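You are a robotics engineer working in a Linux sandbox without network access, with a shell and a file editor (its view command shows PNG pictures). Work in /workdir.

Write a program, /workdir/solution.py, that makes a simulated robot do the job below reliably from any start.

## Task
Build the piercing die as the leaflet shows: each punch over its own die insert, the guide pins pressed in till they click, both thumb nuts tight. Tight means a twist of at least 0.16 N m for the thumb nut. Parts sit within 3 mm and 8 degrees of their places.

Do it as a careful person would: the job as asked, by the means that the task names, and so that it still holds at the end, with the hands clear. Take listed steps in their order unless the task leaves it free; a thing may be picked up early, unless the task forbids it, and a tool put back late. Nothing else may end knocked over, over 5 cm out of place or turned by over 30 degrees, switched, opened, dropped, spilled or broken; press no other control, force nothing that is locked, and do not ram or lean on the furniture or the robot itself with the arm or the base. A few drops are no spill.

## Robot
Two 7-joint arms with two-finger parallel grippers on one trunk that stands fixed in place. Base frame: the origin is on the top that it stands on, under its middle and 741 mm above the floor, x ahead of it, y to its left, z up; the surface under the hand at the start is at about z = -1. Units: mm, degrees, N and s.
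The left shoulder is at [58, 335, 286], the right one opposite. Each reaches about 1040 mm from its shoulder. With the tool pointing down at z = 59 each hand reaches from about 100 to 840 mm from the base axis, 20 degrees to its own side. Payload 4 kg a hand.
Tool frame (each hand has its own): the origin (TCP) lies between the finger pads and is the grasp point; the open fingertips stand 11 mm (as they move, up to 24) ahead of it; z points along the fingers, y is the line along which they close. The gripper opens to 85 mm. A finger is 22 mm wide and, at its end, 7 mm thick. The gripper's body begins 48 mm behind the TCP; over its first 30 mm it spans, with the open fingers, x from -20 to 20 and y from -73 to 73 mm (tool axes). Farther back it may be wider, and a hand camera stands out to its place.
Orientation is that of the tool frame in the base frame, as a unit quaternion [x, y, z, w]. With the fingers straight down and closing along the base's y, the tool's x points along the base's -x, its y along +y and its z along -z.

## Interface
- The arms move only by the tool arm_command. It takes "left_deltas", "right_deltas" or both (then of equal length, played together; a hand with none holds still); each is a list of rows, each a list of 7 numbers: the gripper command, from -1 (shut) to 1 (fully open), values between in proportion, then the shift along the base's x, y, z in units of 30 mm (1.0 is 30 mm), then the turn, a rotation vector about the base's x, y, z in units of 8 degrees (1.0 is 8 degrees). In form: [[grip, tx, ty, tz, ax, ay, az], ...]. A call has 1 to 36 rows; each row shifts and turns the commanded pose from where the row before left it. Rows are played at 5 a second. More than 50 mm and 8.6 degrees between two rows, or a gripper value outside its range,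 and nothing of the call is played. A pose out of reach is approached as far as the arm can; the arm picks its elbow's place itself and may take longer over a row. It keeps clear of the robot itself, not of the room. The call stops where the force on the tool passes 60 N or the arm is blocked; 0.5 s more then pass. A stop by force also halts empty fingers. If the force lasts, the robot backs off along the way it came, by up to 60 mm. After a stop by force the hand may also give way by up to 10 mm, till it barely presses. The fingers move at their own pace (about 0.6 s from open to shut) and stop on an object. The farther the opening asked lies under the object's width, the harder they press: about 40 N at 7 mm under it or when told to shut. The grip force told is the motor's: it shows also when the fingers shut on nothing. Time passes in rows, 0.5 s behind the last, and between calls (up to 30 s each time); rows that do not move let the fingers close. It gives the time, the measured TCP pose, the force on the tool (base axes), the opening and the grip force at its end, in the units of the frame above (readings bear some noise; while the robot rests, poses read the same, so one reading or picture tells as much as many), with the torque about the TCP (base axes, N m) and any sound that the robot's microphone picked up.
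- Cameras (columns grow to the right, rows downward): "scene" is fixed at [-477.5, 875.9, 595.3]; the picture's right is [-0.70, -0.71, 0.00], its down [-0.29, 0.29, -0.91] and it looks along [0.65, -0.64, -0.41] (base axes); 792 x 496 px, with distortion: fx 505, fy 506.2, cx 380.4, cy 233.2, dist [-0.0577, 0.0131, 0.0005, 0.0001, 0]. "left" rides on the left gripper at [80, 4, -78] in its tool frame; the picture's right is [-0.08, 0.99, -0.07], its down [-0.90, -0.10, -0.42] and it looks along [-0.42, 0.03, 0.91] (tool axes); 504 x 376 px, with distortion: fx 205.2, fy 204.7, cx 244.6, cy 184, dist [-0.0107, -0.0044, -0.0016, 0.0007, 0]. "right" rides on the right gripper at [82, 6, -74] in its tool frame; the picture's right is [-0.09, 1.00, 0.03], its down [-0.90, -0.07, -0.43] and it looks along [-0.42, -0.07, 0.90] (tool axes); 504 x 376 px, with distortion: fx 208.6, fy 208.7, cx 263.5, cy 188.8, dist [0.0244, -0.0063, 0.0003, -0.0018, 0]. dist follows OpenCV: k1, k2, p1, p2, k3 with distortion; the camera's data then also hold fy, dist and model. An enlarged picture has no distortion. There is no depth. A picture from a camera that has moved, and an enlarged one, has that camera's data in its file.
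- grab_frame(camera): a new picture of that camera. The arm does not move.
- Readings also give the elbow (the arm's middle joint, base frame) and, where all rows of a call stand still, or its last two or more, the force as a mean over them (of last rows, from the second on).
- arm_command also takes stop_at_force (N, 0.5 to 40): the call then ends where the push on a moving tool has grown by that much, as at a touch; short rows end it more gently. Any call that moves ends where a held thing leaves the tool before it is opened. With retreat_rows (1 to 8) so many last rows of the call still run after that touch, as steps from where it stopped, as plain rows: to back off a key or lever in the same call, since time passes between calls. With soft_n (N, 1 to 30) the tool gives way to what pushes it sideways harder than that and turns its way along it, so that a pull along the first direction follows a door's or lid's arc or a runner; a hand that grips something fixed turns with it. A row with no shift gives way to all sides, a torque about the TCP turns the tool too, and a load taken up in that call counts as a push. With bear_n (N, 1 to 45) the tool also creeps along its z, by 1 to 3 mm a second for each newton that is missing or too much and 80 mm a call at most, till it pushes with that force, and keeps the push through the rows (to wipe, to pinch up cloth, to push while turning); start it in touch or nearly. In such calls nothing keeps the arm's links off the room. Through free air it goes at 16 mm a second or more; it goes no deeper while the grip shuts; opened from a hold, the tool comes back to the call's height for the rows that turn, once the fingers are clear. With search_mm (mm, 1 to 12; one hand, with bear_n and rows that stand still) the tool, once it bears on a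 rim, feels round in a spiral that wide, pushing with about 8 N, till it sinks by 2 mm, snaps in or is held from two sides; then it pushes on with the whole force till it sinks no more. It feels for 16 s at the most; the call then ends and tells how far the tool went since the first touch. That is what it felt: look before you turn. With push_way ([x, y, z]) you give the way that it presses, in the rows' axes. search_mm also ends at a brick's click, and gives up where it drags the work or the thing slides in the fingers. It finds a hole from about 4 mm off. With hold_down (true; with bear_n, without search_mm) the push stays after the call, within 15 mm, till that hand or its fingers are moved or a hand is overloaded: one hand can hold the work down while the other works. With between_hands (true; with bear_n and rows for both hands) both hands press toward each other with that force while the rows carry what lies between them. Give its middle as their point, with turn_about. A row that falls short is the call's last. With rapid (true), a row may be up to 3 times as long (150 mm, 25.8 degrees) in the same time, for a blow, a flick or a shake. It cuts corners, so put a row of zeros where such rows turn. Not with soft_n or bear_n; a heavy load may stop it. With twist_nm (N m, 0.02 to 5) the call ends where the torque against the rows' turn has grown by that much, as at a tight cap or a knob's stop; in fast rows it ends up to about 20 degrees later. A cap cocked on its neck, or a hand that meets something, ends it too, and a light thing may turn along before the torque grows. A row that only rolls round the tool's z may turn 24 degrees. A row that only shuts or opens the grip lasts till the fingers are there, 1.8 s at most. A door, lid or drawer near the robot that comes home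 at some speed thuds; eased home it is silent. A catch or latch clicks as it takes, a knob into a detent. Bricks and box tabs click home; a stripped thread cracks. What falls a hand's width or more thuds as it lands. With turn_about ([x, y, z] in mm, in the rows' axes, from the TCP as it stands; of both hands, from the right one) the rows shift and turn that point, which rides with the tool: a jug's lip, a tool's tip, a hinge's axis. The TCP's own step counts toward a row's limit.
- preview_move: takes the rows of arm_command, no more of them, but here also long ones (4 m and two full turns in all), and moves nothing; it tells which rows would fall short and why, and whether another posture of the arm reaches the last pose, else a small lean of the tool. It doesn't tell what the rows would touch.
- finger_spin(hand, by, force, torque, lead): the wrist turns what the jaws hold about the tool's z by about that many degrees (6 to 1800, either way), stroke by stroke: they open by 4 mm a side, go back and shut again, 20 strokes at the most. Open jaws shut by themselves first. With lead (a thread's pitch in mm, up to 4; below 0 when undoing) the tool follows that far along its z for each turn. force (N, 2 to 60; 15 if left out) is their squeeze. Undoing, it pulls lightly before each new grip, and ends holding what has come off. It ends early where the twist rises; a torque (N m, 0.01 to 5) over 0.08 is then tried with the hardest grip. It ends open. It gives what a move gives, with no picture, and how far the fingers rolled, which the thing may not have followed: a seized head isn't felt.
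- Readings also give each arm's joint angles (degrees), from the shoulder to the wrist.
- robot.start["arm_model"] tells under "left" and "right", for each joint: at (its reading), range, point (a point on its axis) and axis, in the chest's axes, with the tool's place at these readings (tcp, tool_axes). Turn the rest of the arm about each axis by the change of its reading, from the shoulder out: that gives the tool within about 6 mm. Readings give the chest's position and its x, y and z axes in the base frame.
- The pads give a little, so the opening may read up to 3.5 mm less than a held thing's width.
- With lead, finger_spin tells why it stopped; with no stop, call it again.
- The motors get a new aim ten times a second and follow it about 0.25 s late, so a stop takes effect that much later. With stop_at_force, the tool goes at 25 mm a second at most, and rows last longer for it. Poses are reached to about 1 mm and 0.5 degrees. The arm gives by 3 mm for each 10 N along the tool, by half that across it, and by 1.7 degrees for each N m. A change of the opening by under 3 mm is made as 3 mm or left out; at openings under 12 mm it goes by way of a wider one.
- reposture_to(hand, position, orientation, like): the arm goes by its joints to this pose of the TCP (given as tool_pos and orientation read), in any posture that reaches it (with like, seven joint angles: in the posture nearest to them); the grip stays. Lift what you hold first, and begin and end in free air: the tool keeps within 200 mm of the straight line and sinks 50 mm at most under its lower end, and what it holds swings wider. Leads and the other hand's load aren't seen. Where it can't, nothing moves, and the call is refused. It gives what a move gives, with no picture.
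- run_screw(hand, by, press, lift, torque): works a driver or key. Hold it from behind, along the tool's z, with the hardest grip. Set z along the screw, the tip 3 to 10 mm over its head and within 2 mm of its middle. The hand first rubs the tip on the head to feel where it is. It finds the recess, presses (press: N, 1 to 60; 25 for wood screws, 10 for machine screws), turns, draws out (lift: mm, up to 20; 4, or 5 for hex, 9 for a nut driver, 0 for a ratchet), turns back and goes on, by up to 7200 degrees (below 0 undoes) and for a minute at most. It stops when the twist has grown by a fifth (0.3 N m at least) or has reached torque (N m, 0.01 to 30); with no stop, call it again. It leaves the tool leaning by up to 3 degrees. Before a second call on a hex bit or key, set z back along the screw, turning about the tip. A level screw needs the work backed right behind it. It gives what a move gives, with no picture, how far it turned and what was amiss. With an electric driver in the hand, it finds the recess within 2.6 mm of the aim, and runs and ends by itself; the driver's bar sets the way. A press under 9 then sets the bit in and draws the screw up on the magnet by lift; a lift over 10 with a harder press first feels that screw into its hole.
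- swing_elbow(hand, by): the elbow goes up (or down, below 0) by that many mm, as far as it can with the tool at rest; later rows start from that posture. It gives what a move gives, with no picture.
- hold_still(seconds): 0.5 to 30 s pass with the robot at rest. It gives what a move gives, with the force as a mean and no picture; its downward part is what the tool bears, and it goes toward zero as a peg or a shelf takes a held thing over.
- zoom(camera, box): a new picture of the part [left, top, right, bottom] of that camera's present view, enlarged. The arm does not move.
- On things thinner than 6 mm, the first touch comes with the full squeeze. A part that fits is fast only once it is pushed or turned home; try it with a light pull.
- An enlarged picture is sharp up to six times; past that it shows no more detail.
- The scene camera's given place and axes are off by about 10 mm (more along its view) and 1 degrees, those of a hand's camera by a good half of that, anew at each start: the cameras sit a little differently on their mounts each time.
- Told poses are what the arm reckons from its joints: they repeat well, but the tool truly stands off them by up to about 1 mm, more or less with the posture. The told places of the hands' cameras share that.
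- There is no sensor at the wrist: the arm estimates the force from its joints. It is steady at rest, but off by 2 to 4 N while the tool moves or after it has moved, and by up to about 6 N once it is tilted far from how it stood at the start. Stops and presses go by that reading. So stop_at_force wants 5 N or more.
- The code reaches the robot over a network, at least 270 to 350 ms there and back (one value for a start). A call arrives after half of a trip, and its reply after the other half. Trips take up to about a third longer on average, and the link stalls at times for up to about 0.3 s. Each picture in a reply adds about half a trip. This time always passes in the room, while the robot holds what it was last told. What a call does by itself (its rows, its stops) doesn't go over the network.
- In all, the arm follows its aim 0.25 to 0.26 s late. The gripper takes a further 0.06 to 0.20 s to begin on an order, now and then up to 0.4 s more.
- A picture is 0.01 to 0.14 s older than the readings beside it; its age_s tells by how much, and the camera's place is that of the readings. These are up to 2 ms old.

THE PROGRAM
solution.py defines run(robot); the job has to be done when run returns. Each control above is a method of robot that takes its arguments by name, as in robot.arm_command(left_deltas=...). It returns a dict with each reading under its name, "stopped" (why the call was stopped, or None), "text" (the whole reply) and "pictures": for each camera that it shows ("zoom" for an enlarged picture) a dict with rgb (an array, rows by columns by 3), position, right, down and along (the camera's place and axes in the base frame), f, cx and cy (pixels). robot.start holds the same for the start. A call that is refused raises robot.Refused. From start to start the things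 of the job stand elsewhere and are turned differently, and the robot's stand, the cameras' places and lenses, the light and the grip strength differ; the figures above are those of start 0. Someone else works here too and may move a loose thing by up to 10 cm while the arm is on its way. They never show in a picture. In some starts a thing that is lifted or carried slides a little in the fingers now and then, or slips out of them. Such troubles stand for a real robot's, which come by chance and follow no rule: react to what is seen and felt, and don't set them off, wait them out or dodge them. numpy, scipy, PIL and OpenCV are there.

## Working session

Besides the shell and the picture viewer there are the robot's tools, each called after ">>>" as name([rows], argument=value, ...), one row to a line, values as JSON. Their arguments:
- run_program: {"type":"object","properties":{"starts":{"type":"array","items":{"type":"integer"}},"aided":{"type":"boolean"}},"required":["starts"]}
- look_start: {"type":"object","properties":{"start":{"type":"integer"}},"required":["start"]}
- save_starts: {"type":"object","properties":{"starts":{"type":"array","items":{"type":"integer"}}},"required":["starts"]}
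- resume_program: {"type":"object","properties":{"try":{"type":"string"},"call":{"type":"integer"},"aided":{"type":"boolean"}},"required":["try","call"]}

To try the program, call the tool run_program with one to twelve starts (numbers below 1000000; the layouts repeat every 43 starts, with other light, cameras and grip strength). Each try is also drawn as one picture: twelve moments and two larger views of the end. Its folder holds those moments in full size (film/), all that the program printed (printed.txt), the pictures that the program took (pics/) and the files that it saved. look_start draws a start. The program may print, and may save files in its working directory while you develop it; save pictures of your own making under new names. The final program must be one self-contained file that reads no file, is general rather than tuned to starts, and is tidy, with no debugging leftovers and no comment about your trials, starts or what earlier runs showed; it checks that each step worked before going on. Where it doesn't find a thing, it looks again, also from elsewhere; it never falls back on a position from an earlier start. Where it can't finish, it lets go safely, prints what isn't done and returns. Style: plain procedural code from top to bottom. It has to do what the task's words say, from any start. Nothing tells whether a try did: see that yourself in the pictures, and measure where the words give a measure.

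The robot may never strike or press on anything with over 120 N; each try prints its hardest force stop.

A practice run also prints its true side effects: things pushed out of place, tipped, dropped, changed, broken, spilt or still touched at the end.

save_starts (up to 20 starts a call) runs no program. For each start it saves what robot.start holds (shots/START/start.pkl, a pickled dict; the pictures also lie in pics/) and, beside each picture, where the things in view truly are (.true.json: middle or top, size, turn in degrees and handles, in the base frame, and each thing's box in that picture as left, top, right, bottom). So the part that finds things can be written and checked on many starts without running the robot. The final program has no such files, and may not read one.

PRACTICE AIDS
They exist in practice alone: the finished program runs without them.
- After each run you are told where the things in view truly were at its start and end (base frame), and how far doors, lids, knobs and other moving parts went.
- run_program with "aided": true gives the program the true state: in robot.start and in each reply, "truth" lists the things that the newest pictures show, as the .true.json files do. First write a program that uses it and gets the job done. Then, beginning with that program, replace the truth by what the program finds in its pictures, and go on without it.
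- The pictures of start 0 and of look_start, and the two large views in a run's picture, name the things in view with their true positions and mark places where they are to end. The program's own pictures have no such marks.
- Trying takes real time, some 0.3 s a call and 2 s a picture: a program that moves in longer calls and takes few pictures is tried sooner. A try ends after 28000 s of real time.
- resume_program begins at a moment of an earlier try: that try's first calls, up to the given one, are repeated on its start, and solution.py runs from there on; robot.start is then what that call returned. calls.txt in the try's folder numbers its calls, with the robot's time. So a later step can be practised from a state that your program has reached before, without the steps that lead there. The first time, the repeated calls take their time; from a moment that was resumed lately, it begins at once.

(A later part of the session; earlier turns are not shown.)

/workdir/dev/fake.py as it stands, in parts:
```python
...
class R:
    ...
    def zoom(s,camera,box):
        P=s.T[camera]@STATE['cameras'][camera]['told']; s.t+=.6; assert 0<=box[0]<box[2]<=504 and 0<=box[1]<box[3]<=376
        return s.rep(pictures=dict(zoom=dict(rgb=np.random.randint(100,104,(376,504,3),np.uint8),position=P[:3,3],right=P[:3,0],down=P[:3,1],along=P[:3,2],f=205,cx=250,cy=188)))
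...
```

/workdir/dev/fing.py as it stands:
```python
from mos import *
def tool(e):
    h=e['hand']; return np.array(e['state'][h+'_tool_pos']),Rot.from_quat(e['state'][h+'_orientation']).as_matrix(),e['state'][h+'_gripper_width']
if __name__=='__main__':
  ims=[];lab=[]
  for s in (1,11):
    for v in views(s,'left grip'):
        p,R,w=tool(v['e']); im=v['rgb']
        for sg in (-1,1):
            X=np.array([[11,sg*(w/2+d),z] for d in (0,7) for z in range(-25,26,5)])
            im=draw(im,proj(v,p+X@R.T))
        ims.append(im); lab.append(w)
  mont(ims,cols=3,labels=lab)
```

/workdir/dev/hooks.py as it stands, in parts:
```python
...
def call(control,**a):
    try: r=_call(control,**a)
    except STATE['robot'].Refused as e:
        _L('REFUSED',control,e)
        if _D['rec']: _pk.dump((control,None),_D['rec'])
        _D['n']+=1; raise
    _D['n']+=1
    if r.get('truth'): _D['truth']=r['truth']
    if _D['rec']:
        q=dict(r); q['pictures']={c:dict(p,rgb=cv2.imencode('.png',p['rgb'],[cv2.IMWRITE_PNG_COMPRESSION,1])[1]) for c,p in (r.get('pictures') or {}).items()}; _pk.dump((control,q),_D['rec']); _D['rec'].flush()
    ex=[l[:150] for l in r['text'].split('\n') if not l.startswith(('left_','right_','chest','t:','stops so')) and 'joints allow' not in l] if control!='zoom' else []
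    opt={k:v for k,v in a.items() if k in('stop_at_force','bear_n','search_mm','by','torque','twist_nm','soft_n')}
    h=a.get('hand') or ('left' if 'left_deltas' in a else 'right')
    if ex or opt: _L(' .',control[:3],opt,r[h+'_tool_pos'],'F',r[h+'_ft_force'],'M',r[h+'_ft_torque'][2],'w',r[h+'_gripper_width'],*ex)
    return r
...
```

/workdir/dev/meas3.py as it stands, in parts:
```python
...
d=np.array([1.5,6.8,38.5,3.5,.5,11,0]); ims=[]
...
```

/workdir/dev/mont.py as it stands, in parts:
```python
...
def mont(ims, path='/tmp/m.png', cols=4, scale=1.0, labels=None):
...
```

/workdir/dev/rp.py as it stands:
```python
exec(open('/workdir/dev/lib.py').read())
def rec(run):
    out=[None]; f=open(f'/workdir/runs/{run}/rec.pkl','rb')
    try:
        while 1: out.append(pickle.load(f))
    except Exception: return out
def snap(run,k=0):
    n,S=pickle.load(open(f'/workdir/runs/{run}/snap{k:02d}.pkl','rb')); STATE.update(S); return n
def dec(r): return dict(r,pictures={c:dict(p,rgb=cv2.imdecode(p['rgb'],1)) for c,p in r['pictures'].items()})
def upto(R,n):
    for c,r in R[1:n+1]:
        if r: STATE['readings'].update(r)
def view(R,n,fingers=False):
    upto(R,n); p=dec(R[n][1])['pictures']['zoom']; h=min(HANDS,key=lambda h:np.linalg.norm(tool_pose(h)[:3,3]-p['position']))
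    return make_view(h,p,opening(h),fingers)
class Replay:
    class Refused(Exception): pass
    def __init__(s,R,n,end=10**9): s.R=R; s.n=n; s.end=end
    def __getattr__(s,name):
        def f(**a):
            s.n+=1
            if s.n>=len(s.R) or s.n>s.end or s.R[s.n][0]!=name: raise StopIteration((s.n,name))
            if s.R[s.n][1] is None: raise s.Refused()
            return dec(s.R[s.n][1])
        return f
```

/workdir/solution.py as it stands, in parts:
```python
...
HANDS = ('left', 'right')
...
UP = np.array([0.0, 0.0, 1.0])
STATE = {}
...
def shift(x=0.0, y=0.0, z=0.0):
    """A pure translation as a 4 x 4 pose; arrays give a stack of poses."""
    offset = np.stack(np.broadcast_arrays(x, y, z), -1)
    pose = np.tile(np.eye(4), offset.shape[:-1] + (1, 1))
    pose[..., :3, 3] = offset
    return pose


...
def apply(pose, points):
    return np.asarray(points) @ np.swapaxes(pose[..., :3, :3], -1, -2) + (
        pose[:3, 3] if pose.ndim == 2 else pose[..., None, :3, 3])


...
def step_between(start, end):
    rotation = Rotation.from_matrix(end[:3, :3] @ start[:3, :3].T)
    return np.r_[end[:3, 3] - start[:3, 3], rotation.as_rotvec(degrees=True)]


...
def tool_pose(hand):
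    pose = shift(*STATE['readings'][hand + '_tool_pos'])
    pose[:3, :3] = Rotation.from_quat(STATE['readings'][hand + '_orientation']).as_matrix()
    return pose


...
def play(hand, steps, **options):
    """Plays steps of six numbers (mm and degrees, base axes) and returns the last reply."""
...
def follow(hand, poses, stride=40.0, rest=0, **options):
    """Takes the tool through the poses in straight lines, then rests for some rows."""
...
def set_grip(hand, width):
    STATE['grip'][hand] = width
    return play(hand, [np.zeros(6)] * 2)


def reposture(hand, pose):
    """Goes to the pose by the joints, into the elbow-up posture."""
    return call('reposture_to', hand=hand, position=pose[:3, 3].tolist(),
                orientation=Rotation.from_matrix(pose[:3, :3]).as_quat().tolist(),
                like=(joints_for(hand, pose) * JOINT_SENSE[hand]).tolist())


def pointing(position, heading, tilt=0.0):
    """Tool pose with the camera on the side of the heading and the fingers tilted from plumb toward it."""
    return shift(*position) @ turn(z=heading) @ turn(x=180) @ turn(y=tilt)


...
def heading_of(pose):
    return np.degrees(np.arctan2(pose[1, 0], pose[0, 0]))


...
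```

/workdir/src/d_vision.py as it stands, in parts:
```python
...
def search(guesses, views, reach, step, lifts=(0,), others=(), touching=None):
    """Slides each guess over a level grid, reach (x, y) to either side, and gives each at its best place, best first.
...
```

View /tmp/m.png

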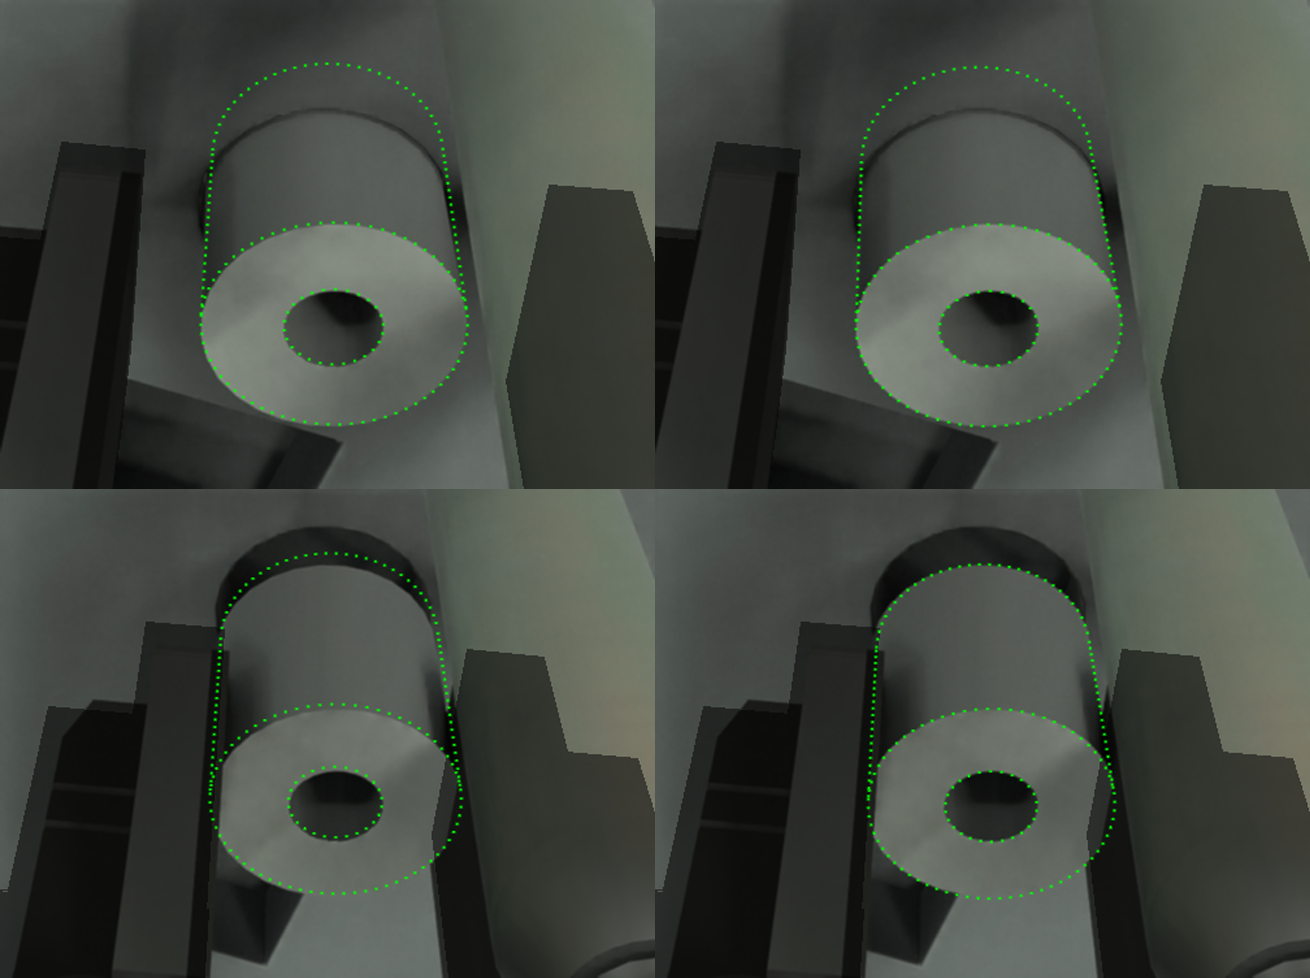

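```bash
cd /workdir/dev; cat > /tmp/a.py <<'E'
import json,glob,collections
seen=collections.defaultdict(dict)
for f in glob.glob('/workdir/shots/*/**/*.true.json',recursive=True):
    s=int(f.split('/')[3]); d=json.load(open(f))
    L=d if isinstance(d,list) else d.get('things',d)
    for t in L:
        seen[s][(t['name'],tuple(t.get('centre',t.get('top',[0]))))]=t
for s in sorted(seen):
    print(s,len(seen[s]),[(t['name'],t.get('tilt')) for t in seen[s].values() if t.get('tilt',0)>3 and 'guide' not in t['name'] and 'leaf' not in t['name']])
print({t['name']:t.get('size') for s in seen for t in seen[s].values()})
E
python /tmp/a.py; cat exp1.py | head -60; cat meas3.py | head -50
```

```text
0 16 []
1 16 [('pillar spacer', 41), ('urethane spring', 90)]
2 16 [('large round piercing punch', 84)]
3 16 [('pillar spacer', 38)]
4 16 []
5 16 []
6 16 []
7 16 []
8 16 []
9 16 []
10 16 []
11 16 [('thumb nut', 24)]
12 16 []
13 16 []
14 16 [('urethane spring', 90)]
15 16 [('large round piercing punch', 84)]
16 16 []
17 16 []
18 16 [('pillar spacer', 90)]
19 16 [('urethane spring', 27)]
{'die shoe': [220.0, 120.0, 110.0], 'small round piercing punch': [16.0, 16.0, 53.0], 'square die insert': [24.0, 24.0, 22.0], 'square piercing punch': [18.0, 18.0, 53.0], 'large round die insert': [30.0, 30.0, 22.0], 'large round piercing punch': [22.0, 22.0, 53.0], 'pillar spacer': [24.0, 24.0, 16.0], 'urethane spring': [27.0, 27.0, 25.0], 'pillar collar': [23.0, 23.0, 12.0], 'stripper plate': [190.0, 38.0, 8.0], 'punch holder plate': [190.0, 38.0, 10.0], 'backing plate': [190.0, 38.0, 8.0], 'guide pin': [14.0, 14.0, 26.0], 'small round die insert': [22.0, 22.0, 22.0], 'thumb nut': [30.0, 29.0, 14.0]}
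import pickle, os, time
np.set_printoptions(precision=1,suppress=True,linewidth=170)
LOG=[]
def transit(h,goal,z=190):
    a=tool_pose(h); q0,q1=joints_for(h,a),joints_for(h,goal)
    n=int(abs(q1-q0).max()/5)+2
    P=tool_for(h,np.linspace(q0,q1,n)); P[:,2,3]=z
    r=follow(h,[*P,goal],rest=1)
    print('transit',r['stopped'],np.array(r[h+'_joint angles'])*JOINT_SENSE[h],q1)
    if abs(r[h+'_joint angles'][2])>25:
        t=r['t']; 
        if len(LOG)%2: r=reposture(h,goal); k='repost'
        else: r=call('swing_elbow',hand=h,by=200); k='swing'
        print(k,r['stopped'],round(r['t']-t,1),np.array(r[h+'_joint angles'])*JOINT_SENSE[h],step_between(goal,tool_pose(h)),extra(r))
def extra(r): return [l for l in r['text'].split('\n') if not l.startswith(('left_','right_','chest','t:')) and 'joints allow' not in l]
def show(tag,h,r): print(tag,'t',r['t'],r[h+'_tool_pos'],'F',r[h+'_ft_force'],'w',r[h+'_gripper_width'],r[h+'_gripper_force'],r['stopped'],extra(r),[k for k in r if k not in STATE['robot'].start and 'allow' not in k])
def snap(h,X,rad,tag):
    p=STATE['robot'].start['pictures'][h]; s=STATE['robot'].start
    T0=shift(*s[h+'_tool_pos']); T0[:3,:3]=Rotation.from_quat(s[h+'_orientation']).as_matrix()
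    d=apply(T0,local(tool_pose(h),X))-p['position']; z=d@p['along']; u=np.array([d@p['right'],d@p['down']])/z*p['f']+[p['cx'],p['cy']]; r=max(31.5,rad*p['f']/z)
    box=np.clip(np.r_[u-r,u+r],0,[504,376,504,376]).tolist()
    r=STATE['robot'].zoom(camera=h,box=box)
    LOG.append(dict(pic=r['pictures']['zoom'],hand=h,box=box,tag=tag,truth=r.get('truth'),state={k:v for k,v in STATE['readings'].items() if k not in('pictures','truth')}))
def pick(h,T,w,name):
    STATE['grip'][h]=w+16; transit(h,shift(z=50)@T); snap(h,T[:3,3],25,name+' before')
    follow(h,[T],stride=20); settle(h,T,.4); show(name+' grip',h,set_grip(h,0)); follow(h,[shift(z=50)@T]); snap(h,apply(tool_pose(h),[0,0,18]),26,name+' held')
def put(h,T,w,name,depth,search=True,hover=4):
    transit(h,shift(z=depth+60)@T); H=shift(z=depth+hover)@T; follow(h,[H],rest=1); settle(h,H); snap(h,apply(tool_pose(h),[0,0,24]),32,name+' hover'); snap(h,apply(tool_pose(h),[0,0,24]),100,name+' hover')
    print(name,'goal',T[:3,3],step_between(H,tool_pose(h)))
    show(name+' down',h,follow(h,[shift(z=-2)@T],stride=3,stop_at_force=7))
    if tool_pose(h)[2,3]>T[2,3]+2 and search:
        show(name+' search',h,play(h,[np.zeros(6)]*2,bear_n=12,search_mm=3,push_way=[0,0,-1]))
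    snap(h,apply(tool_pose(h),[0,0,24]),32,name+' in')
def leave(h,w,name):
    set_grip(h,w+12); X=apply(tool_pose(h),[0,0,20]); follow(h,[shift(z=90)@tool_pose(h)],rest=1); snap(h,X,30,name+' after')
def run(robot):
    print('cpus',os.cpu_count(),os.getcwd(),os.path.exists('/workdir/dev'))
    STATE.update(robot=robot,readings=dict(robot.start),grip={h:85 for h in HANDS})
    try: go()
    finally: pickle.dump(LOG,open('log.pkl','wb'))
def go():
    park={h:pointing([240,SIDE[h]*630,330],SIDE[h]*59) for h in HANDS}
    for h in HANDS: reposture(h,park[h])
    S=shift(309.8,-81.7,17)@turn(z=-85); h='left'
    at=lambda x,y,z: apply(S,[x,y,z])
    pick(h,pointing([390,268,7+14+23.7],-20),30,'large'); put(h,pointing(at(40,0,-12+14+23.7),5),30,'large',12); leave(h,30,'large')
    pick(h,pointing([324,101,-5+14+24],-34),24,'square'); put(h,pointing(at(1.5,0,-12+14+24),5),24,'square',12); leave(h,24,'square')
    pick(h,pointing([305,301,7+7+24],0),24,'spacer'); put(h,pointing(at(-78,1.5,12+7+24),5),24,'spacer',78); leave(h,24,'spacer')
    d=np.array([np.cos(np.radians(198)),np.sin(np.radians(198)),0]); head=np.array([484,325,14])-5*d
    G=shift(4,0,-18)
    pick(h,pointing(head,198,52)@G,14,'pin')
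    T=pointing(at(-39.1,-42,8),100,-38)@G
    put(h,T,14,'pin',10); show('pin press',h,play(h,[np.zeros(6)]*8,bear_n=20,push_way=[0,0,-1])); snap(h,apply(tool_pose(h),[0,0,24]),32,'pin pressed'); leave(h,14,'pin')
    STATE['grip'][h]=0; T=pointing(at(-39.1,-42,16+24.3),5); transit(h,shift(z=20)@T); settle(h,shift(z=20)@T); print(T[:3,3])
    show('touch',h,follow(h,[shift(z=-3)@T],stride=3,stop_at_force=6)); snap(h,apply(tool_pose(h),[0,0,24]),32,'pin touch')
    for f in (15,30,45): show('press %d'%f,h,play(h,[np.zeros(6)]*8,bear_n=f))
    leave(h,14,'pin'); transit(h,park[h]); h='right'
    pick(h,pointing([305,-564,7+5+23.7],-45),36,'nut'); put(h,pointing(at(78,0,80+5+23.7),60),30,'nut',9,False)
    for i in range(2):
        show('spin',h,call('finger_spin',hand=h,by=720,lead=1.25,torque=.25)); snap(h,apply(tool_pose(h),[0,0,24]),32,'nut spun')
from meas2 import *
from fing import tool
V=views(9,'survey'); IM=[]
f=lambda d:dict(solids=[bar(d[0],d[1],0,12),bar(d[2],d[3],12,d[4],d[5],d[6]),bar(d[7],d[8],12,d[9],d[10],d[11])],holes=[rod(d[12],12,d[4],d[5]-d[15],d[6]),bar(d[13],d[13],12,d[4],d[5],d[6]),rod(d[14],12,d[4],d[5]+d[15],d[6]),rod(d[16],12,d[9],d[10]-d[17],d[11]),rod(d[16],12,d[9],d[10]+d[17],d[11])])
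T0=frame([402,338,-9],(0,0,-10)); vs=[]
for c in ([-69,-71,42],[84,-70,24],[100,100,12],[-100,100,12]): vs+=near(V,apply(T0,c),4)
z,T,ims=fitdims(f,[165,120,75,18,42,-69,-71,50,18,24,85,-70,4.7,5.7,7.7,55,5,25],T0,vs,n=100,sw=2); print('parts',z); IM+=ims[:1]+ims[5:6]
f=lambda d:dict(solids=[bar(d[0],d[1],0,12),bar(d[2],d[3],12,20,d[4],d[5]),bar(d[2],d[3],12,20,d[4],-d[5])],holes=[])
T0=frame([318,-371,-9],(0,0,-2)); vs=[]
for c in ([-100,-100,12],[100,-100,12],[100,100,12],[-100,100,12]): vs+=near(V,apply(T0,c),3)
z,T,ims=fitdims(f,[165,120,105,4,20,60],T0,vs,n=100,sw=2); print('plates',z); IM+=ims[:1]
# shoe with pillars
f=lambda d:dict(solids=[bar(110,60,-d[0],0)]+[r for x in(-d[1],d[1]) for r in (rod(d[2],0,d[3],x),rod(d[4],d[5]-1,d[5],x))],holes=[rod(11.45,-d[6],0,-39.1),bar(12.5,12.5,-d[6],0),rod(15.45,-d[6],0,40.05)])
for s in (0,9,12,18):
    Vs=views(s,'survey'); q,o,R=OUT[s,'left']; T0=np.eye(4); T0[:3,:3]=R; T0[:3,3]=o+q[:3]
    vs=[v for v in Vs if (abs(proj(v,o)[0]-(252,188))<(300,230)).all() and v['e']['box'][1]<200]
    z,T,ims=fitdims(f,[22,78,7,75,3,88,12],T0,vs,sw=1); print('shoe',z)
IM+=ims[:3]
pin=lambda d:dict(solids=[rod(d[0],0,d[2]),rod(d[1],d[2],d[3])],holes=[])
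nut=lambda d:dict(solids=[rod(d[0],0,d[2]),rod(d[1],d[2],d[3])],holes=[rod(d[4],0,d[3])])
for s in (9,11,18):
    Vs=views(s,'survey')
    for t in OUT[s,'truth']:
        c=np.array(t['centre'])
        if t['name']=='thumb nut' and not t['tilt']:
            z,T,ims=fitdims(nut,[9,14.5,4,14,4],frame(c-[0,0,7]),near(Vs,c),stages=((3,3),(2,1),(1.5,.3))); print('nut',z)
        if t['name']=='guide pin':
            for a in (0,90,180,270):
                T0=frame(c,(0,0,t['yaw']+a))@frame(turn=(0,90,0))@frame((0,0,-13))
                if a==0: z,T,ims=fitdims(pin,[4,7,10,26],T0,near(Vs,c),dof=(0,1,2,3,4),stages=((4,10),(3,3),(2,1),(1.5,.3))); print('pin',t['yaw'],z)
mont(IM,cols=3)
print('pads')
def tip(w): return 24.3-56.9+np.sqrt(57.15**2-(w/2-5.3)**2)
def pad(d,w):
    L=[]
    for sg in (-1,1):
        y=lambda a:sg*(w/2+a); t=tip(w)
        L+=[line((d[5],y(d[0]),t-8),(d[5],y(d[0]),t-36),12),line((d[5],y(d[1]),t-8),(d[5],y(d[1]),t-36),12),line((d[5],y(2.5),t-d[2]),(d[5],y(6),t-d[2]),6),line((d[5],y(.5),t-d[3]),(d[5],y(6),t-d[3]),6),line((-6,y(d[6]),t-d[4]),(6,y(d[6]),t-d[4]),6)]
    return cat(L)
d=np.array([1.5,6.8,38.5,3.5,.5,11,0]); ims=[]
sets=[]
for s in [0, 1, 2, 3, 9, 11, 12, 14, 15, 18, 19, 7]:
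    for h in('left','right'): sets.append((s,h,views(s,h+' grip'),np.zeros(6)))
for rng in (16,10,6,4,3,2):
  ds=[];qs=[]
  for s,h,vs,q in sets:
    def W(v,q,d):
        p,R,w=tool(v['e']); P,D=pad(d,w); return p+apply(frame(q[:3],q[3:]),P)@R.T,D@R.T
    ms=[search(v,*W(v,q,d),rng) for v in vs]
    res=lambda q,d:np.concatenate([((proj(v,W(v,q,d)[0])-u)*n).sum(1)[ok] for v,(u,n,ok) in zip(vs,ms)]+[q*[1,1,1,5,5,5]])
```

```bash
cd /workdir/dev; cat > /tmp/a.py <<'E'
exec(open('/workdir/dev/rp.py').read())
import re
for s in (1,3,9,12,15,18):
    R=rec(f'007_start{s}'); L=open(f'/workdir/runs/007_start{s}/log.txt').read().split('\n')
    for l in L:
        if 'seen_in_place' in l or ('search_mm' in l):
            n=int(l.split()[0]); tr=R[n][1].get('truth') or []
            if 'search_mm' in l: print(s,n,'   search',re.search(r'F \[.*?\]',l)[0],re.search(r'touch: \[.*?\]',l)[0] if 'touch: ' in l else '', (R[n][1]['stopped'] or '')[:50]); continue
            print(s,n,l.split('->')[1],[(t['name'][:6],t['foot_top_z'],t.get('tilt'),t['yaw']) for t in tr if 'shoe' in t['name'] or 'insert' in t['name']])
E
python /tmp/a.py
```

```text
1 176    search F [0.1, -1.2, 0.2] touch: [-2.0, -1.3, -7.7] stopped in row 2 (right hand): it sank and bears a
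1 180  <small insert [-39.0 0.0 4.2 t1.3 h-0.0] m0.85/133>   [('die sh', [-6.0, 105.0], 0, 98.0), ('small ', [8.0, 31.0], 2, 84.0), ('square', [6.0, 28.0], 0, 100.0), ('large ', [6.0, 28.0], 0, 66.0)]
1 211    search F [-0.5, 2.9, 1.0] touch: [-1.5, 3.2, -7.7] stopped in row 2 (left hand): it sank and bears ag
1 213    search F [-1.7, -6.6, 9.6] touch: [0.0, 0.4, -4.0] 
1 217  <small insert [-39.0 -0.0 1.0 t1.1 h0.0] m0.89/129>   [('die sh', [-6.0, 105.0], 0, 98.0), ('small ', [4.0, 28.0], 3, 82.0), ('square', [6.0, 28.0], 0, 100.0), ('large ', [6.0, 28.0], 0, 66.0)]
1 240    search F [-1.0, 1.2, 0.6] touch: [-1.6, 3.0, -5.8] stopped in row 2 (left hand): it sank and bears ag
1 242    search F [-7.2, -1.2, 10.0] touch: [0.4, 0.4, -4.1] 
1 246  <small insert [-39.0 -0.0 2.4 t0.3 h-0.0] m0.51/133>   [('die sh', [-6.0, 105.0], 0, 98.0), ('small ', [6.0, 29.0], 3, 87.0), ('square', [6.0, 28.0], 0, 100.0), ('large ', [6.0, 28.0], 0, 66.0)]
1 269    search F [-0.8, 0.6, 0.6] touch: [-2.2, 2.3, -5.7] stopped in row 2 (left hand): it sank and bears ag
1 271    search F [-2.1, 1.1, 8.4] touch: [0.4, 0.4, -4.2] 
1 275  <small insert [-39.0 0.0 2.7 t0.4 h0.0] m0.80/133>   [('die sh', [-6.0, 105.0], 0, 98.0), ('small ', [6.0, 29.0], 3, 85.0), ('square', [6.0, 28.0], 0, 100.0), ('large ', [6.0, 28.0], 0, 66.0)]
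1 301    search F [-0.4, -0.7, 0.8] touch: [-0.5, 3.4, -7.6] stopped in row 2 (left hand): it sank and bears ag
1 303    search F [-1.1, -6.4, 7.7] touch: [-0.5, 0.3, -3.7] 
1 307  <small insert [-39.0 -0.0 1.3 t0.8 h-0.0] m0.87/130>   [('die sh', [-6.0, 105.0], 0, 98.0), ('small ', [4.0, 28.0], 3, 80.0), ('square', [6.0, 28.0], 0, 100.0), ('large ', [6.0, 28.0], 0, 66.0)]
1 328    search F [0.9, 0.5, 1.7] touch: [-1.4, 1.8, -11.9] stopped in row 2 (left hand): it sank and bears ag
1 332  <small insert [-39.0 0.1 -0.4 t1.0 h0.0] m0.93/126>   [('die sh', [-6.0, 105.0], 0, 98.0), ('small ', [4.0, 26.0], 0, 73.0), ('square', [6.0, 28.0], 0, 100.0), ('large ', [6.0, 28.0], 0, 66.0)]
1 359    search F [-2.9, 2.1, 4.0] touch: [0.1, -0.5, -5.3] 
1 361    search F [-3.1, -4.1, 10.3] touch: [-0.8, 2.6, -1.9] 
1 375    search F [0.1, -2.5, -0.8] touch: [0.3, -2.4, -5.4] stopped in row 2 (right hand): it sank and bears a
1 377    search F [0.4, -1.2, 0.0] touch: [0.1, 1.0, -0.8] stopped in row 2 (right hand): it sank and bears a
1 391    search F [-0.5, -1.4, 0.7] touch: [-1.0, -1.8, -5.5] stopped in row 2 (right hand): it sank and bears a
1 393    search F [-2.0, -1.3, 8.7] touch: [1.1, -0.6, -2.2] 
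3 176    search F [1.2, 9.0, 6.0] touch: [0.5, -1.7, -5.8] 
3 178    search F [1.8, 6.3, 6.9] touch: [0.4, 0.0, -1.7] 
3 182  <small insert [-39.0 -0.0 4.0 t0.9 h0.0] m0.90/132>   [('die sh', [-7.0, 103.0], 0, 170.0), ('small ', [7.0, 30.0], 2, -60.0), ('square', [5.0, 27.0], 0, -106.0), ('large ', [5.0, 27.0], 0, 55.0)]
3 206    search F [6.5, 0.8, 7.8] touch: [-2.7, 0.9, -5.9] 
3 208    search F [0.4, 2.2, 8.7] touch: [0.5, -0.2, -1.5] 
3 221    search F [1.9, 1.2, 6.0] touch: [-0.9, 0.4, -3.7] 
3 223    search F [-0.8, 4.6, 9.0] touch: [0.7, -0.4, -1.5] 
3 237    search F [0.4, -0.8, 6.3] touch: [-2.1, 2.2, -5.4] 
3 239    search F [-3.2, 3.4, 8.0] touch: [0.4, -0.3, -1.1] 
9 170    search F [2.7, -1.7, 6.9] touch: [4.7, -3.1, -0.1] 
9 172    search F [-0.7, -3.2, 8.0] touch: [-2.4, -0.4, 0.0] 
9 186    search F [-0.4, -1.2, 0.1] touch: [-1.9, 3.9, -5.8] stopped in row 2 (left hand): it sank and bears ag
9 190  <small insert [-38.9 0.1 6.0 t0.9 h-0.0] m0.89/136>   [('die sh', [-9.0, 101.0], 0, 0.0), ('small ', [6.0, 29.0], 2, -3.0), ('square', [3.0, 25.0], 0, 140.0), ('large ', [-9.0, 13.0], 0, 71.0)]
9 218    search F [0.5, -1.0, -0.4] touch: [-1.6, -1.2, -6.6] stopped in row 2 (right hand): it sank and bears a
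9 220    search F [1.3, -6.6, 8.6] touch: [0.0, 0.7, -5.0] 
9 224  <small insert [-39.0 0.1 0.2 t1.3 h0.0] m0.86/129>   [('die sh', [-9.0, 101.0], 0, 0.0), ('small ', [1.0, 23.0], 1, 5.0), ('square', [3.0, 25.0], 0, 140.0), ('large ', [-9.0, 13.0], 0, 71.0)]
9 253    search F [1.3, -1.2, 2.4] touch: [-0.5, 2.4, -5.4] stopped in row 2 (left hand): it sank and bears ag
9 255    search F [-1.7, 0.8, 10.0] touch: [0.6, -0.4, -3.6] 
9 259  <square insert [0.1 -0.0 2.4 t0.8 h0.0] m0.89/180>   [('die sh', [-9.0, 101.0], 0, 0.0), ('small ', [1.0, 23.0], 1, 5.0), ('square', [3.0, 26.0], 1, 0.0), ('large ', [-9.0, 13.0], 0, 71.0)]
9 293    search F [2.2, -4.4, 6.0] touch: [0.3, -0.5, -6.2] 
9 295    search F [5.7, 2.2, 3.9] touch: [-0.3, -0.6, -2.3] 
9 309    search F [-1.8, -1.9, 7.4] touch: [-0.1, -0.1, -4.0] 
9 311    search F [-4.2, 2.3, 8.2] touch: [0.2, -0.4, -1.9] 
9 325    search F [-0.4, 1.7, 9.4] touch: [-0.3, -0.3, -3.8] 
9 327    search F [-1.5, 2.7, 5.0] touch: [0.2, -0.2, -0.8] 
12 174    search F [6.0, -2.1, 8.6] touch: [-2.1, -1.8, -5.8] 
12 176    search F [-2.5, 4.6, 7.9] touch: [0.1, -0.4, -1.4] 
12 190    search F [-0.3, 6.6, 6.6] touch: [-1.2, -2.4, -6.3] 
12 192    search F [0.6, -1.2, 7.1] touch: [0.2, 0.2, -1.5] 
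12 206    search F [1.7, 1.0, 7.5] touch: [-1.9, -1.2, -5.2] 
12 208    search F [0.4, 0.4, 0.5] touch: [0.1, 0.8, -1.7] stopped in row 2 (right hand): it sank and bears a
15 173    search F [3.4, 2.0, 7.3] touch: [-2.6, -1.3, -6.2] 
15 177  <small insert [-39.0 0.0 6.0 t0.2 h-0.0] m0.77/139>   [('die sh', [-5.0, 105.0], 0, -13.0), ('small ', [10.0, 33.0], 3, 124.0), ('square', [7.0, 29.0], 0, -109.0), ('large ', [7.0, 29.0], 0, 50.0)]
15 203    search F [0.9, 0.6, 8.6] touch: [11.5, 3.9, 0.1] 
15 205    search F [0.9, -3.2, 6.7] touch: [-2.9, -0.8, 0.0] 
15 219    search F [-0.4, 2.9, 7.3] touch: [-0.5, 0.7, -4.2] 
15 221    search F [-2.7, 3.6, 5.4] touch: [0.6, -0.5, -1.7] 
18 174    search F [1.8, -0.1, 2.0] touch: [1.7, -3.5, -7.6] stopped in row 2 (right hand): it sank and bears a
18 178  <small insert [-39.0 -0.0 4.8 t0.7 h0.0] m0.88/136>   [('die sh', [-3.0, 108.0], 0, 160.0), ('small ', [11.0, 34.0], 2, -152.0), ('square', [-3.0, 19.0], 0, 179.0), ('large ', [9.0, 31.0], 0, 30.0)]
18 206    search F [2.5, 0.1, 1.4] touch: [-2.5, -0.2, -7.4] stopped in row 2 (right hand): it sank and bears a
18 208    search F [-3.7, 0.1, 7.2] touch: [0.6, -0.4, -4.0] 
18 212  <small insert [-39.0 0.0 0.7 t0.4 h-0.0] m0.86/130>   [('die sh', [-3.0, 108.0], 0, 160.0), ('small ', [7.0, 31.0], 3, -152.0), ('square', [-3.0, 19.0], 0, 179.0), ('large ', [9.0, 31.0], 0, 30.0)]
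18 235    search F [0.1, -0.1, -0.2] touch: [-0.6, 0.4, -3.7] stopped in row 2 (right hand): it sank and bears a
18 237    search F [2.7, -4.4, 6.8] touch: [0.0, 0.0, -4.0] 
18 241  <small insert [-39.0 -0.1 -0.3 t1.0 h0.0] m0.90/130>   [('die sh', [-3.0, 108.0], 0, 160.0), ('small ', [7.0, 30.0], 1, -154.0), ('square', [-3.0, 19.0], 0, 179.0), ('large ', [9.0, 31.0], 0, 30.0)]
18 268    search F [0.6, -1.3, 2.9] touch: [-1.9, -0.1, -5.0] stopped in row 2 (right hand): it sank and bears a
18 270    search F [-3.2, 2.7, 5.2] touch: [0.6, -0.2, -3.6] 
18 284    search F [-0.8, 3.1, 7.2] touch: [-0.8, -0.3, -6.5] 
18 286    search F [-2.9, 1.2, 7.6] touch: [0.3, -0.1, -1.8] 
18 290  <square insert [-0.0 0.0 2.1 t0.6 h-0.5] m0.92/189>   [('die sh', [-3.0, 108.0], 0, 160.0), ('small ', [7.0, 30.0], 1, -154.0), ('square', [9.0, 32.0], 1, 70.0), ('large ', [9.0, 31.0], 0, 30.0)]
18 314    search F [-2.0, 4.1, 7.1] touch: [0.7, -0.7, -6.1] 
18 316    search F [-0.3, -0.6, 8.6] touch: [0.1, 0.0, -1.8] 
18 332    search F [-4.0, -10.4, 8.2] touch: [0.3, 0.4, -3.2] 
18 334    search F [0.1, -0.7, 8.1] touch: [-0.1, -0.3, -1.6] 
```

```bash
cd /workdir/dev; sed -i "s/'t:','stops so'/'t:','stops so','head pan'/" hooks.py; cat > exp2.py <<'E'
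np.set_printoptions(precision=1,suppress=True,linewidth=170)
def tr(h):
    r=STATE['robot'].zoom(camera=h,box=[150,150,350,300]); return [(t['name'][:7],t['foot_top_z'],t.get('tilt')) for t in r['truth'] if 'shoe' in t['name'] or 'insert' in t['name']]
def show(tag,h,r): print(tag,r[h+'_tool_pos'],'F',r[h+'_ft_force'],r.get(h+'_mean force'),'w',r[h+'_gripper_width'],(r['stopped'] or '')[20:70],tr(h)[:2])
def run(robot):
    STATE.update(robot=robot,readings=dict(robot.start),grip={h:0 for h in HANDS})
    h=min(HANDS,key=lambda h:tool_pose(h)[2,3]); print(h,tool_pose(h)[:3,3],tool_pose(h)[:3,2],tr(h))
    if tool_pose(h)[2,3]<70:
        for f in (20,30,45): show(f'bear{f}',h,play(h,[np.zeros(6)]*8,bear_n=f,push_way=[0,0,-1]))
        show('open',h,set_grip(h,32))
    else:
        set_grip(h,0); T=tool_pose(h); tip=apply(T,[0,0,24]); G=pointing(tip+24*UP,np.degrees(np.arctan2(T[1,0],T[0,0]))); reposture(h,G)
        show('touch',h,follow(h,[shift(z=-50)@G],stride=4,stop_at_force=7))
        for f in (10,20,35): show(f'bear{f}',h,play(h,[np.zeros(6)]*8,bear_n=f))
        show('up',h,follow(h,[G]))
E
cd ..; cat src/*.py dev/exp2.py > solution.py
```

```text
(no output)
```

>>> resume_program(try="007_start3", call=176, aided=true)

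```text
start 3: the program ran to its end; ended at 295 s after 9 calls; force stops 0; side effects: none; picture: runs/008_start3/film.png
truly, at the start (base frame, mm): die shoe middle [269.0, -54.0, 48.0], turned 170.0 degrees; small round piercing punch middle [128.0, 186.0, 19.0], turned -114.0 degrees; square die insert middle [257.0, 327.0, 16.0], turned -106.0 degrees; square piercing punch middle [244.0, 183.0, 19.0], turned 14.0 degrees; large round die insert middle [233.0, -311.0, 16.0], turned 55.0 degrees; large round piercing punch middle [361.0, 214.0, 31.0], turned 0.0 degrees; pillar spacer middle [359.0, 349.0, 13.0], turned 128.0 degrees; urethane spring middle [189.0, 340.0, 17.0], turned -166.0 degrees; pillar collar middle [94.0, -258.0, -1.0], turned 163.0 degrees; pillar spacer middle [172.0, 179.0, 6.0], turned 112.0 degrees; urethane spring middle [443.0, 335.0, 17.0], turned -82.0 degrees; pillar collar middle [201.0, -402.0, -1.0], turned -14.0 degrees; stripper plate middle [319.0, -365.0, 17.0], turned 102.0 degrees; punch holder plate middle [471.0, -413.0, 18.0], turned 77.0 degrees; backing plate middle [414.0, -371.0, 17.0], turned 84.0 degrees; guide pin middle [295.0, 389.0, 12.0], turned -147.0 degrees
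truly, at the end (base frame, mm): die shoe middle [269.0, -54.0, 48.0], turned 170.0 degrees; small round die insert middle [307.0, -61.0, 18.0], turned -61.0 degrees; small round piercing punch middle [128.0, 186.0, 19.0], turned -114.0 degrees; square die insert middle [257.0, 327.0, 16.0], turned -106.0 degrees; square piercing punch middle [244.0, 183.0, 19.0], turned 14.0 degrees; large round die insert middle [233.0, -311.0, 16.0], turned 55.0 degrees; large round piercing punch middle [361.0, 214.0, 31.0], turned 0.0 degrees; pillar spacer middle [359.0, 349.0, 13.0], turned 128.0 degrees; urethane spring middle [189.0, 340.0, 17.0], turned -166.0 degrees; pillar collar middle [94.0, -258.0, -1.0], turned 163.0 degrees; pillar spacer middle [172.0, 179.0, 6.0], turned 112.0 degrees; urethane spring middle [443.0, 335.0, 17.0], turned -82.0 degrees; pillar collar middle [201.0, -402.0, -1.0], turned -14.0 degrees; stripper plate middle [319.0, -365.0, 17.0], turned 102.0 degrees; punch holder plate middle [471.0, -413.0, 18.0], turned 77.0 degrees; backing plate middle [414.0, -371.0, 17.0], turned 84.0 degrees
right [305.2 -56.8  46.3] [ 0.1 -0.4 -0.9] [('die sho', [-7.0, 103.0], 0), ('small r', [9.0, 32.0], 2), ('square ', [5.0, 27.0], 0), ('large r', [5.0, 27.0], 0)]
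bear20 [305.2, -56.8, 46.2] F [-1.8, 6.2, 20.6] [-1.51, 6.51, 18.79] w 21.6  [('die sho', [-7.0, 103.0], 0), ('small r', [9.0, 31.0], 2)]
bear30 [305.7, -57.2, 41.3] F [-2.7, 5.8, 27.9] [-1.25, 5.11, 26.67] w 21.6  [('die sho', [-7.0, 103.0], 0), ('small r', [7.0, 30.0], 3)]
bear45 [305.8, -57.2, 41.2] F [-4.6, 3.5, 44.8] [-4.43, 3.75, 43.36] w 21.6  [('die sho', [-7.0, 103.0], 0), ('small r', [7.0, 30.0], 3)]
open [305.8, -57.2, 41.1] F [0.9, 2.8, 1.1] [0.74, 3.29, 1.63] w 32.4  [('die sho', [-7.0, 103.0], 0), ('small r', [7.0, 30.0], 3)]
```

>>> resume_program(try="007_start15", call=177, aided=true)

```text
start 15: the program ran to its end; ended at 335 s after 13 calls; force stops 0; side effects: none; picture: runs/009_start15/film.png
truly, at the start (base frame, mm): die shoe middle [340.0, -196.0, 50.0], turned -13.0 degrees; small round die insert middle [174.0, 191.0, 6.0], turned 91.0 degrees; small round piercing punch middle [362.0, 98.0, 34.0], turned 25.0 degrees; square die insert middle [260.0, 204.0, 18.0], turned -109.0 degrees; square piercing punch middle [223.0, 174.0, 34.0], turned 163.0 degrees; large round die insert middle [324.0, -581.0, 18.0], turned 50.0 degrees; large round piercing punch middle [285.0, 14.0, 5.0], turned 26.0 degrees; pillar spacer middle [486.0, 165.0, 15.0], turned 150.0 degrees; urethane spring middle [244.0, 43.0, 20.0], turned -167.0 degrees; pillar spacer middle [316.0, 147.0, 15.0], turned -152.0 degrees; urethane spring middle [526.0, 75.0, 20.0], turned -17.0 degrees; pillar collar middle [240.0, -437.0, 1.0], turned -132.0 degrees; stripper plate middle [394.0, -547.0, 19.0], turned 93.0 degrees; punch holder plate middle [524.0, -502.0, 20.0], turned 93.0 degrees; backing plate middle [460.0, -526.0,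 19.0], turned 96.0 degrees; guide pin middle [481.0, 221.0, 14.0], turned -135.0 degrees
truly, at the end (base frame, mm): die shoe middle [340.0, -196.0, 50.0], turned -13.0 degrees; small round die insert middle [303.0, -187.0, 16.0], turned 124.0 degrees; small round piercing punch middle [362.0, 98.0, 34.0], turned 25.0 degrees; square die insert middle [260.0, 204.0, 18.0], turned -109.0 degrees; square piercing punch middle [223.0, 174.0, 34.0], turned 163.0 degrees; large round die insert middle [324.0, -581.0, 18.0], turned 50.0 degrees; large round piercing punch middle [285.0, 14.0, 5.0], turned 26.0 degrees; pillar spacer middle [486.0, 165.0, 15.0], turned 150.0 degrees; urethane spring middle [244.0, 43.0, 20.0], turned -167.0 degrees; pillar spacer middle [316.0, 147.0, 15.0], turned -152.0 degrees; urethane spring middle [526.0, 75.0, 20.0], turned -17.0 degrees; pillar collar middle [240.0, -437.0, 1.0], turned -132.0 degrees; stripper plate middle [394.0, -547.0, 19.0], turned 93.0 degrees; punch holder plate middle [524.0, -502.0, 20.0], turned 93.0 degrees; backing plate middle [460.0, -526.0, 19.0], turned 96.0 degrees; guide pin middle [481.0, 221.0, 14.0], turned -135.0 degrees
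right [ 300.7 -187.2   87.2] [-0.2 -0.1 -1. ] [('die sho', [-5.0, 105.0], 0), ('small r', [10.0, 33.0], 3), ('square ', [7.0, 29.0], 0), ('large r', [7.0, 29.0], 0)]
touch [297.1, -189.6, 57.4] F [1.4, -0.1, 1.9] None w 0.0 ight hand): the force on the tool changed by as mu [('die sho', [-5.0, 105.0], 0), ('small r', [10.0, 33.0], 3)]
bear10 [297.1, -189.6, 57.3] F [0.4, -0.8, 9.6] [0.42, -0.85, 9.3] w 0.0  [('die sho', [-5.0, 105.0], 0), ('small r', [10.0, 33.0], 2)]
bear20 [297.8, -189.2, 56.7] F [-1.7, 0.6, 19.4] [-1.6, 0.4, 19.08] w 0.0  [('die sho', [-5.0, 105.0], 0), ('small r', [10.0, 33.0], 0)]
bear35 [297.9, -188.9, 51.3] F [-4.1, -0.3, 32.9] [-3.56, -0.09, 30.17] w 0.0  [('die sho', [-5.0, 105.0], 0), ('small r', [5.0, 27.0], 0)]
up [295.7, -191.3, 76.0] F [-0.2, 1.6, 0.8] None w 0.0  [('die sho', [-5.0, 105.0], 0), ('small r', [5.0, 27.0], 0)]
```

```bash
cd /workdir/dev; cat > exp2.py <<'E'
np.set_printoptions(precision=1,suppress=True,linewidth=170)
def run(robot):
    STATE.update(robot=robot,readings=dict(robot.start),grip={h:30 for h in HANDS})
    h=min(HANDS,key=lambda h:tool_pose(h)[2,3]); T=tool_pose(h)
    G=pointing(T[:3,3]+100*UP,heading_of(T)); out=[]
    def e(tag,P): out.append(tag+' %.1f %.1f %.1f|%.1f %.1f %.1f'%tuple(step_between(P,tool_pose(h))))
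    def fl(): print('; '.join(out)); out.clear()
    def st(n=2): play(h,[np.zeros(6)]*n)
    reposture(h,G); e('rep',G)
    for i in range(3): st(); e('',G)
    fl()
    for d in ((1,0,0),(0,-.5,0),(-1.3,.7,-3)):
        G=shift(*d)@G; t=STATE['readings']['t']; reposture(h,G); e('rep%.1fs'%(STATE['readings']['t']-t),G); st(); e('',G)
    fl()
    for d,n in (((0,0,-20),2),((2,0,0),1),((0,.6,0),1),((-.5,-.5,0),1)):
        G=shift(*d)@G; play(h,[np.r_[d,0,0,0]/n]*n); e(str(d),G)
        for i in range(4): st(); e('',G)
        st(15); e('3s',G); fl()
    for k in range(6):
        G=shift(z=-3)@G; play(h,[np.r_[0,0,-1,0,0,0]]*3); e('',G)
    fl()
    for k in range(6):
        G=shift(z=-3)@G; play(h,[np.r_[0,0,-1,0,0,0]]*3,stop_at_force=9); e('saf',G)
    fl()
E
cd ..; cat src/*.py dev/exp2.py > solution.py
```

```text
(no output)
```

>>> resume_program(try="007_start15", call=177)

```text
start 15: the program ran to its end; ended at 388 s after 46 calls; force stops 0; side effects: none; picture: runs/010_start15/film.png
truly, at the start (base frame, mm): die shoe middle [340.0, -196.0, 50.0], turned -13.0 degrees; small round die insert middle [174.0, 191.0, 6.0], turned 91.0 degrees; small round piercing punch middle [362.0, 98.0, 34.0], turned 25.0 degrees; square die insert middle [260.0, 204.0, 18.0], turned -109.0 degrees; square piercing punch middle [223.0, 174.0, 34.0], turned 163.0 degrees; large round die insert middle [324.0, -581.0, 18.0], turned 50.0 degrees; large round piercing punch middle [285.0, 14.0, 5.0], turned 26.0 degrees; pillar spacer middle [486.0, 165.0, 15.0], turned 150.0 degrees; urethane spring middle [244.0, 43.0, 20.0], turned -167.0 degrees; pillar spacer middle [316.0, 147.0, 15.0], turned -152.0 degrees; urethane spring middle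 [526.0, 75.0, 20.0], turned -17.0 degrees; pillar collar middle [240.0, -437.0, 1.0], turned -132.0 degrees; stripper plate middle [394.0, -547.0, 19.0], turned 93.0 degrees; punch holder plate middle [524.0, -502.0, 20.0], turned 93.0 degrees; backing plate middle [460.0, -526.0, 19.0], turned 96.0 degrees; guide pin middle [481.0, 221.0, 14.0], turned -135.0 degrees
truly, at the end (base frame, mm): die shoe middle [340.0, -196.0, 50.0], turned -13.0 degrees; small round die insert middle [302.0, -188.0, 22.0], turned 124.0 degrees; small round piercing punch middle [362.0, 98.0, 34.0], turned 25.0 degrees; square die insert middle [260.0, 204.0, 18.0], turned -109.0 degrees; square piercing punch middle [223.0, 174.0, 34.0], turned 163.0 degrees; large round die insert middle [324.0, -581.0, 18.0], turned 50.0 degrees; large round piercing punch middle [285.0, 14.0, 5.0], turned 26.0 degrees; pillar spacer middle [486.0, 165.0, 15.0], turned 150.0 degrees; urethane spring middle [244.0, 43.0, 20.0], turned -167.0 degrees; pillar spacer middle [316.0, 147.0, 15.0], turned -152.0 degrees; urethane spring middle [526.0, 75.0, 20.0], turned -17.0 degrees; pillar collar middle [240.0, -437.0, 1.0], turned -132.0 degrees; stripper plate middle [394.0, -547.0, 19.0], turned 93.0 degrees; punch holder plate middle [524.0, -502.0, 20.0], turned 93.0 degrees; backing plate middle [460.0, -526.0, 19.0], turned 96.0 degrees; guide pin middle [481.0, 221.0, 14.0], turned -135.0 degrees
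rep -0.4 -0.2 0.2|-0.2 -0.2 -0.0;  -0.3 -0.2 -0.2|-0.2 -0.1 -0.0;  -0.3 -0.2 -0.1|-0.2 -0.1 -0.0;  -0.3 -0.2 -0.1|-0.2 -0.1 -0.0
rep1.3s 0.4 -0.1 -0.2|-0.2 -0.1 -0.0;  0.3 -0.1 -0.2|-0.2 -0.1 -0.0; rep1.2s 0.3 0.4 -0.2|-0.2 -0.1 -0.0;  0.2 0.4 -0.2|-0.2 -0.1 -0.0; rep1.1s -0.3 0.1 0.0|-0.2 -0.1 -0.0;  -0.2 0.0 0.2|-0.2 -0.1 -0.0
(0, 0, -20) 0.1 0.2 -0.2|-0.3 0.0 -0.0;  0.2 0.3 0.2|-0.2 -0.1 -0.0;  0.2 0.3 0.1|-0.2 -0.1 -0.0;  0.2 0.3 0.1|-0.2 -0.1 -0.0;  0.2 0.3 0.1|-0.2 -0.1 -0.0; 3s 0.2 0.3 0.1|-0.2 -0.1 -0.0
(2, 0, 0) -0.7 0.1 -0.1|-0.2 -0.1 -0.0;  -0.7 0.1 -0.1|-0.2 -0.1 -0.0;  -0.7 0.2 -0.1|-0.2 -0.1 -0.0;  -0.7 0.2 -0.1|-0.2 -0.1 -0.0;  -0.7 0.1 -0.1|-0.2 -0.1 -0.0; 3s -0.7 0.2 -0.1|-0.2 -0.1 -0.0
(0, 0.6, 0) 0.2 0.3 0.0|-0.2 -0.1 -0.0;  0.2 0.3 0.0|-0.2 -0.1 -0.0;  0.2 0.3 0.0|-0.2 -0.1 -0.0;  0.2 0.3 0.0|-0.2 -0.1 -0.0;  0.2 0.3 0.0|-0.2 -0.1 -0.0; 3s 0.2 0.3 0.0|-0.2 -0.1 -0.0
(-0.5, -0.5, 0) 0.0 0.0 -0.2|-0.2 -0.1 -0.0;  0.0 0.0 -0.2|-0.2 -0.1 -0.0;  0.0 0.0 -0.2|-0.2 -0.1 -0.0;  0.0 0.0 -0.2|-0.2 -0.1 -0.0;  0.0 0.0 -0.2|-0.2 -0.1 -0.0; 3s 0.0 0.0 -0.2|-0.2 -0.1 -0.0
 -0.1 -0.4 0.1|-0.2 -0.1 -0.0;  0.0 -0.4 0.5|-0.2 -0.1 -0.0;  -0.1 -0.5 0.0|-0.1 0.1 -0.0;  -0.1 -0.3 -0.3|-0.1 0.1 -0.0;  0.3 -0.4 -0.2|-0.1 0.1 -0.0;  0.3 -0.5 0.2|-0.1 0.1 -0.0
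saf 0.1 -0.4 -0.4|-0.1 0.1 -0.0; saf 0.5 0.3 0.1|-0.1 0.1 -0.0; saf 0.3 0.0 0.1|-0.1 0.1 -0.0; saf 0.0 -0.2 0.2|-0.1 0.1 -0.0; saf 0.2 -0.1 0.2|-0.1 0.1 -0.0; saf 0.0 0.0 -0.3|-0.1 0.1 -0.0
```

```bash
cd /workdir/dev; cat > /tmp/a.py <<'E'
exec(open('/workdir/dev/rp.py').read())
L=pickle.load(open('/workdir/runs/006_start11/log.pkl','rb'))
print([(i,e['tag']) for i,e in enumerate(L)])
def g(im): 
    im=im.astype(float); return (255*np.clip(im/np.percentile(im,99.5),0,1)**0.7).astype(np.uint8)
sel=[e for e in L if e['tag'] in('large held','spacer before','spacer held','pin before','pin held','nut before','nut held')]+[[e for e in L if e['tag']==t][0] for t in('large hover','square hover','spacer hover','pin hover','nut hover')]
mont([g(e['pic']['rgb']) for e in sel],cols=4,labels=[e['tag'] for e in sel],scale=0.9)
E
python /tmp/a.py
```

```text
[(0, 'large before'), (1, 'large held'), (2, 'large hover'), (3, 'large hover'), (4, 'large in'), (5, 'large after'), (6, 'square before'), (7, 'square held'), (8, 'square hover'), (9, 'square hover'), (10, 'square in'), (11, 'square after'), (12, 'spacer before'), (13, 'spacer held'), (14, 'spacer hover'), (15, 'spacer hover'), (16, 'spacer in'), (17, 'spacer after'), (18, 'pin before'), (19, 'pin held'), (20, 'pin hover'), (21, 'pin hover'), (22, 'pin in'), (23, 'pin pressed'), (24, 'pin after'), (25, 'pin touch'), (26, 'pin after'), (27, 'nut before'), (28, 'nut held'), (29, 'nut hover'), (30, 'nut hover'), (31, 'nut in'), (32, 'nut spun'), (33, 'nut spun'), (34, 'nut after')]
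```

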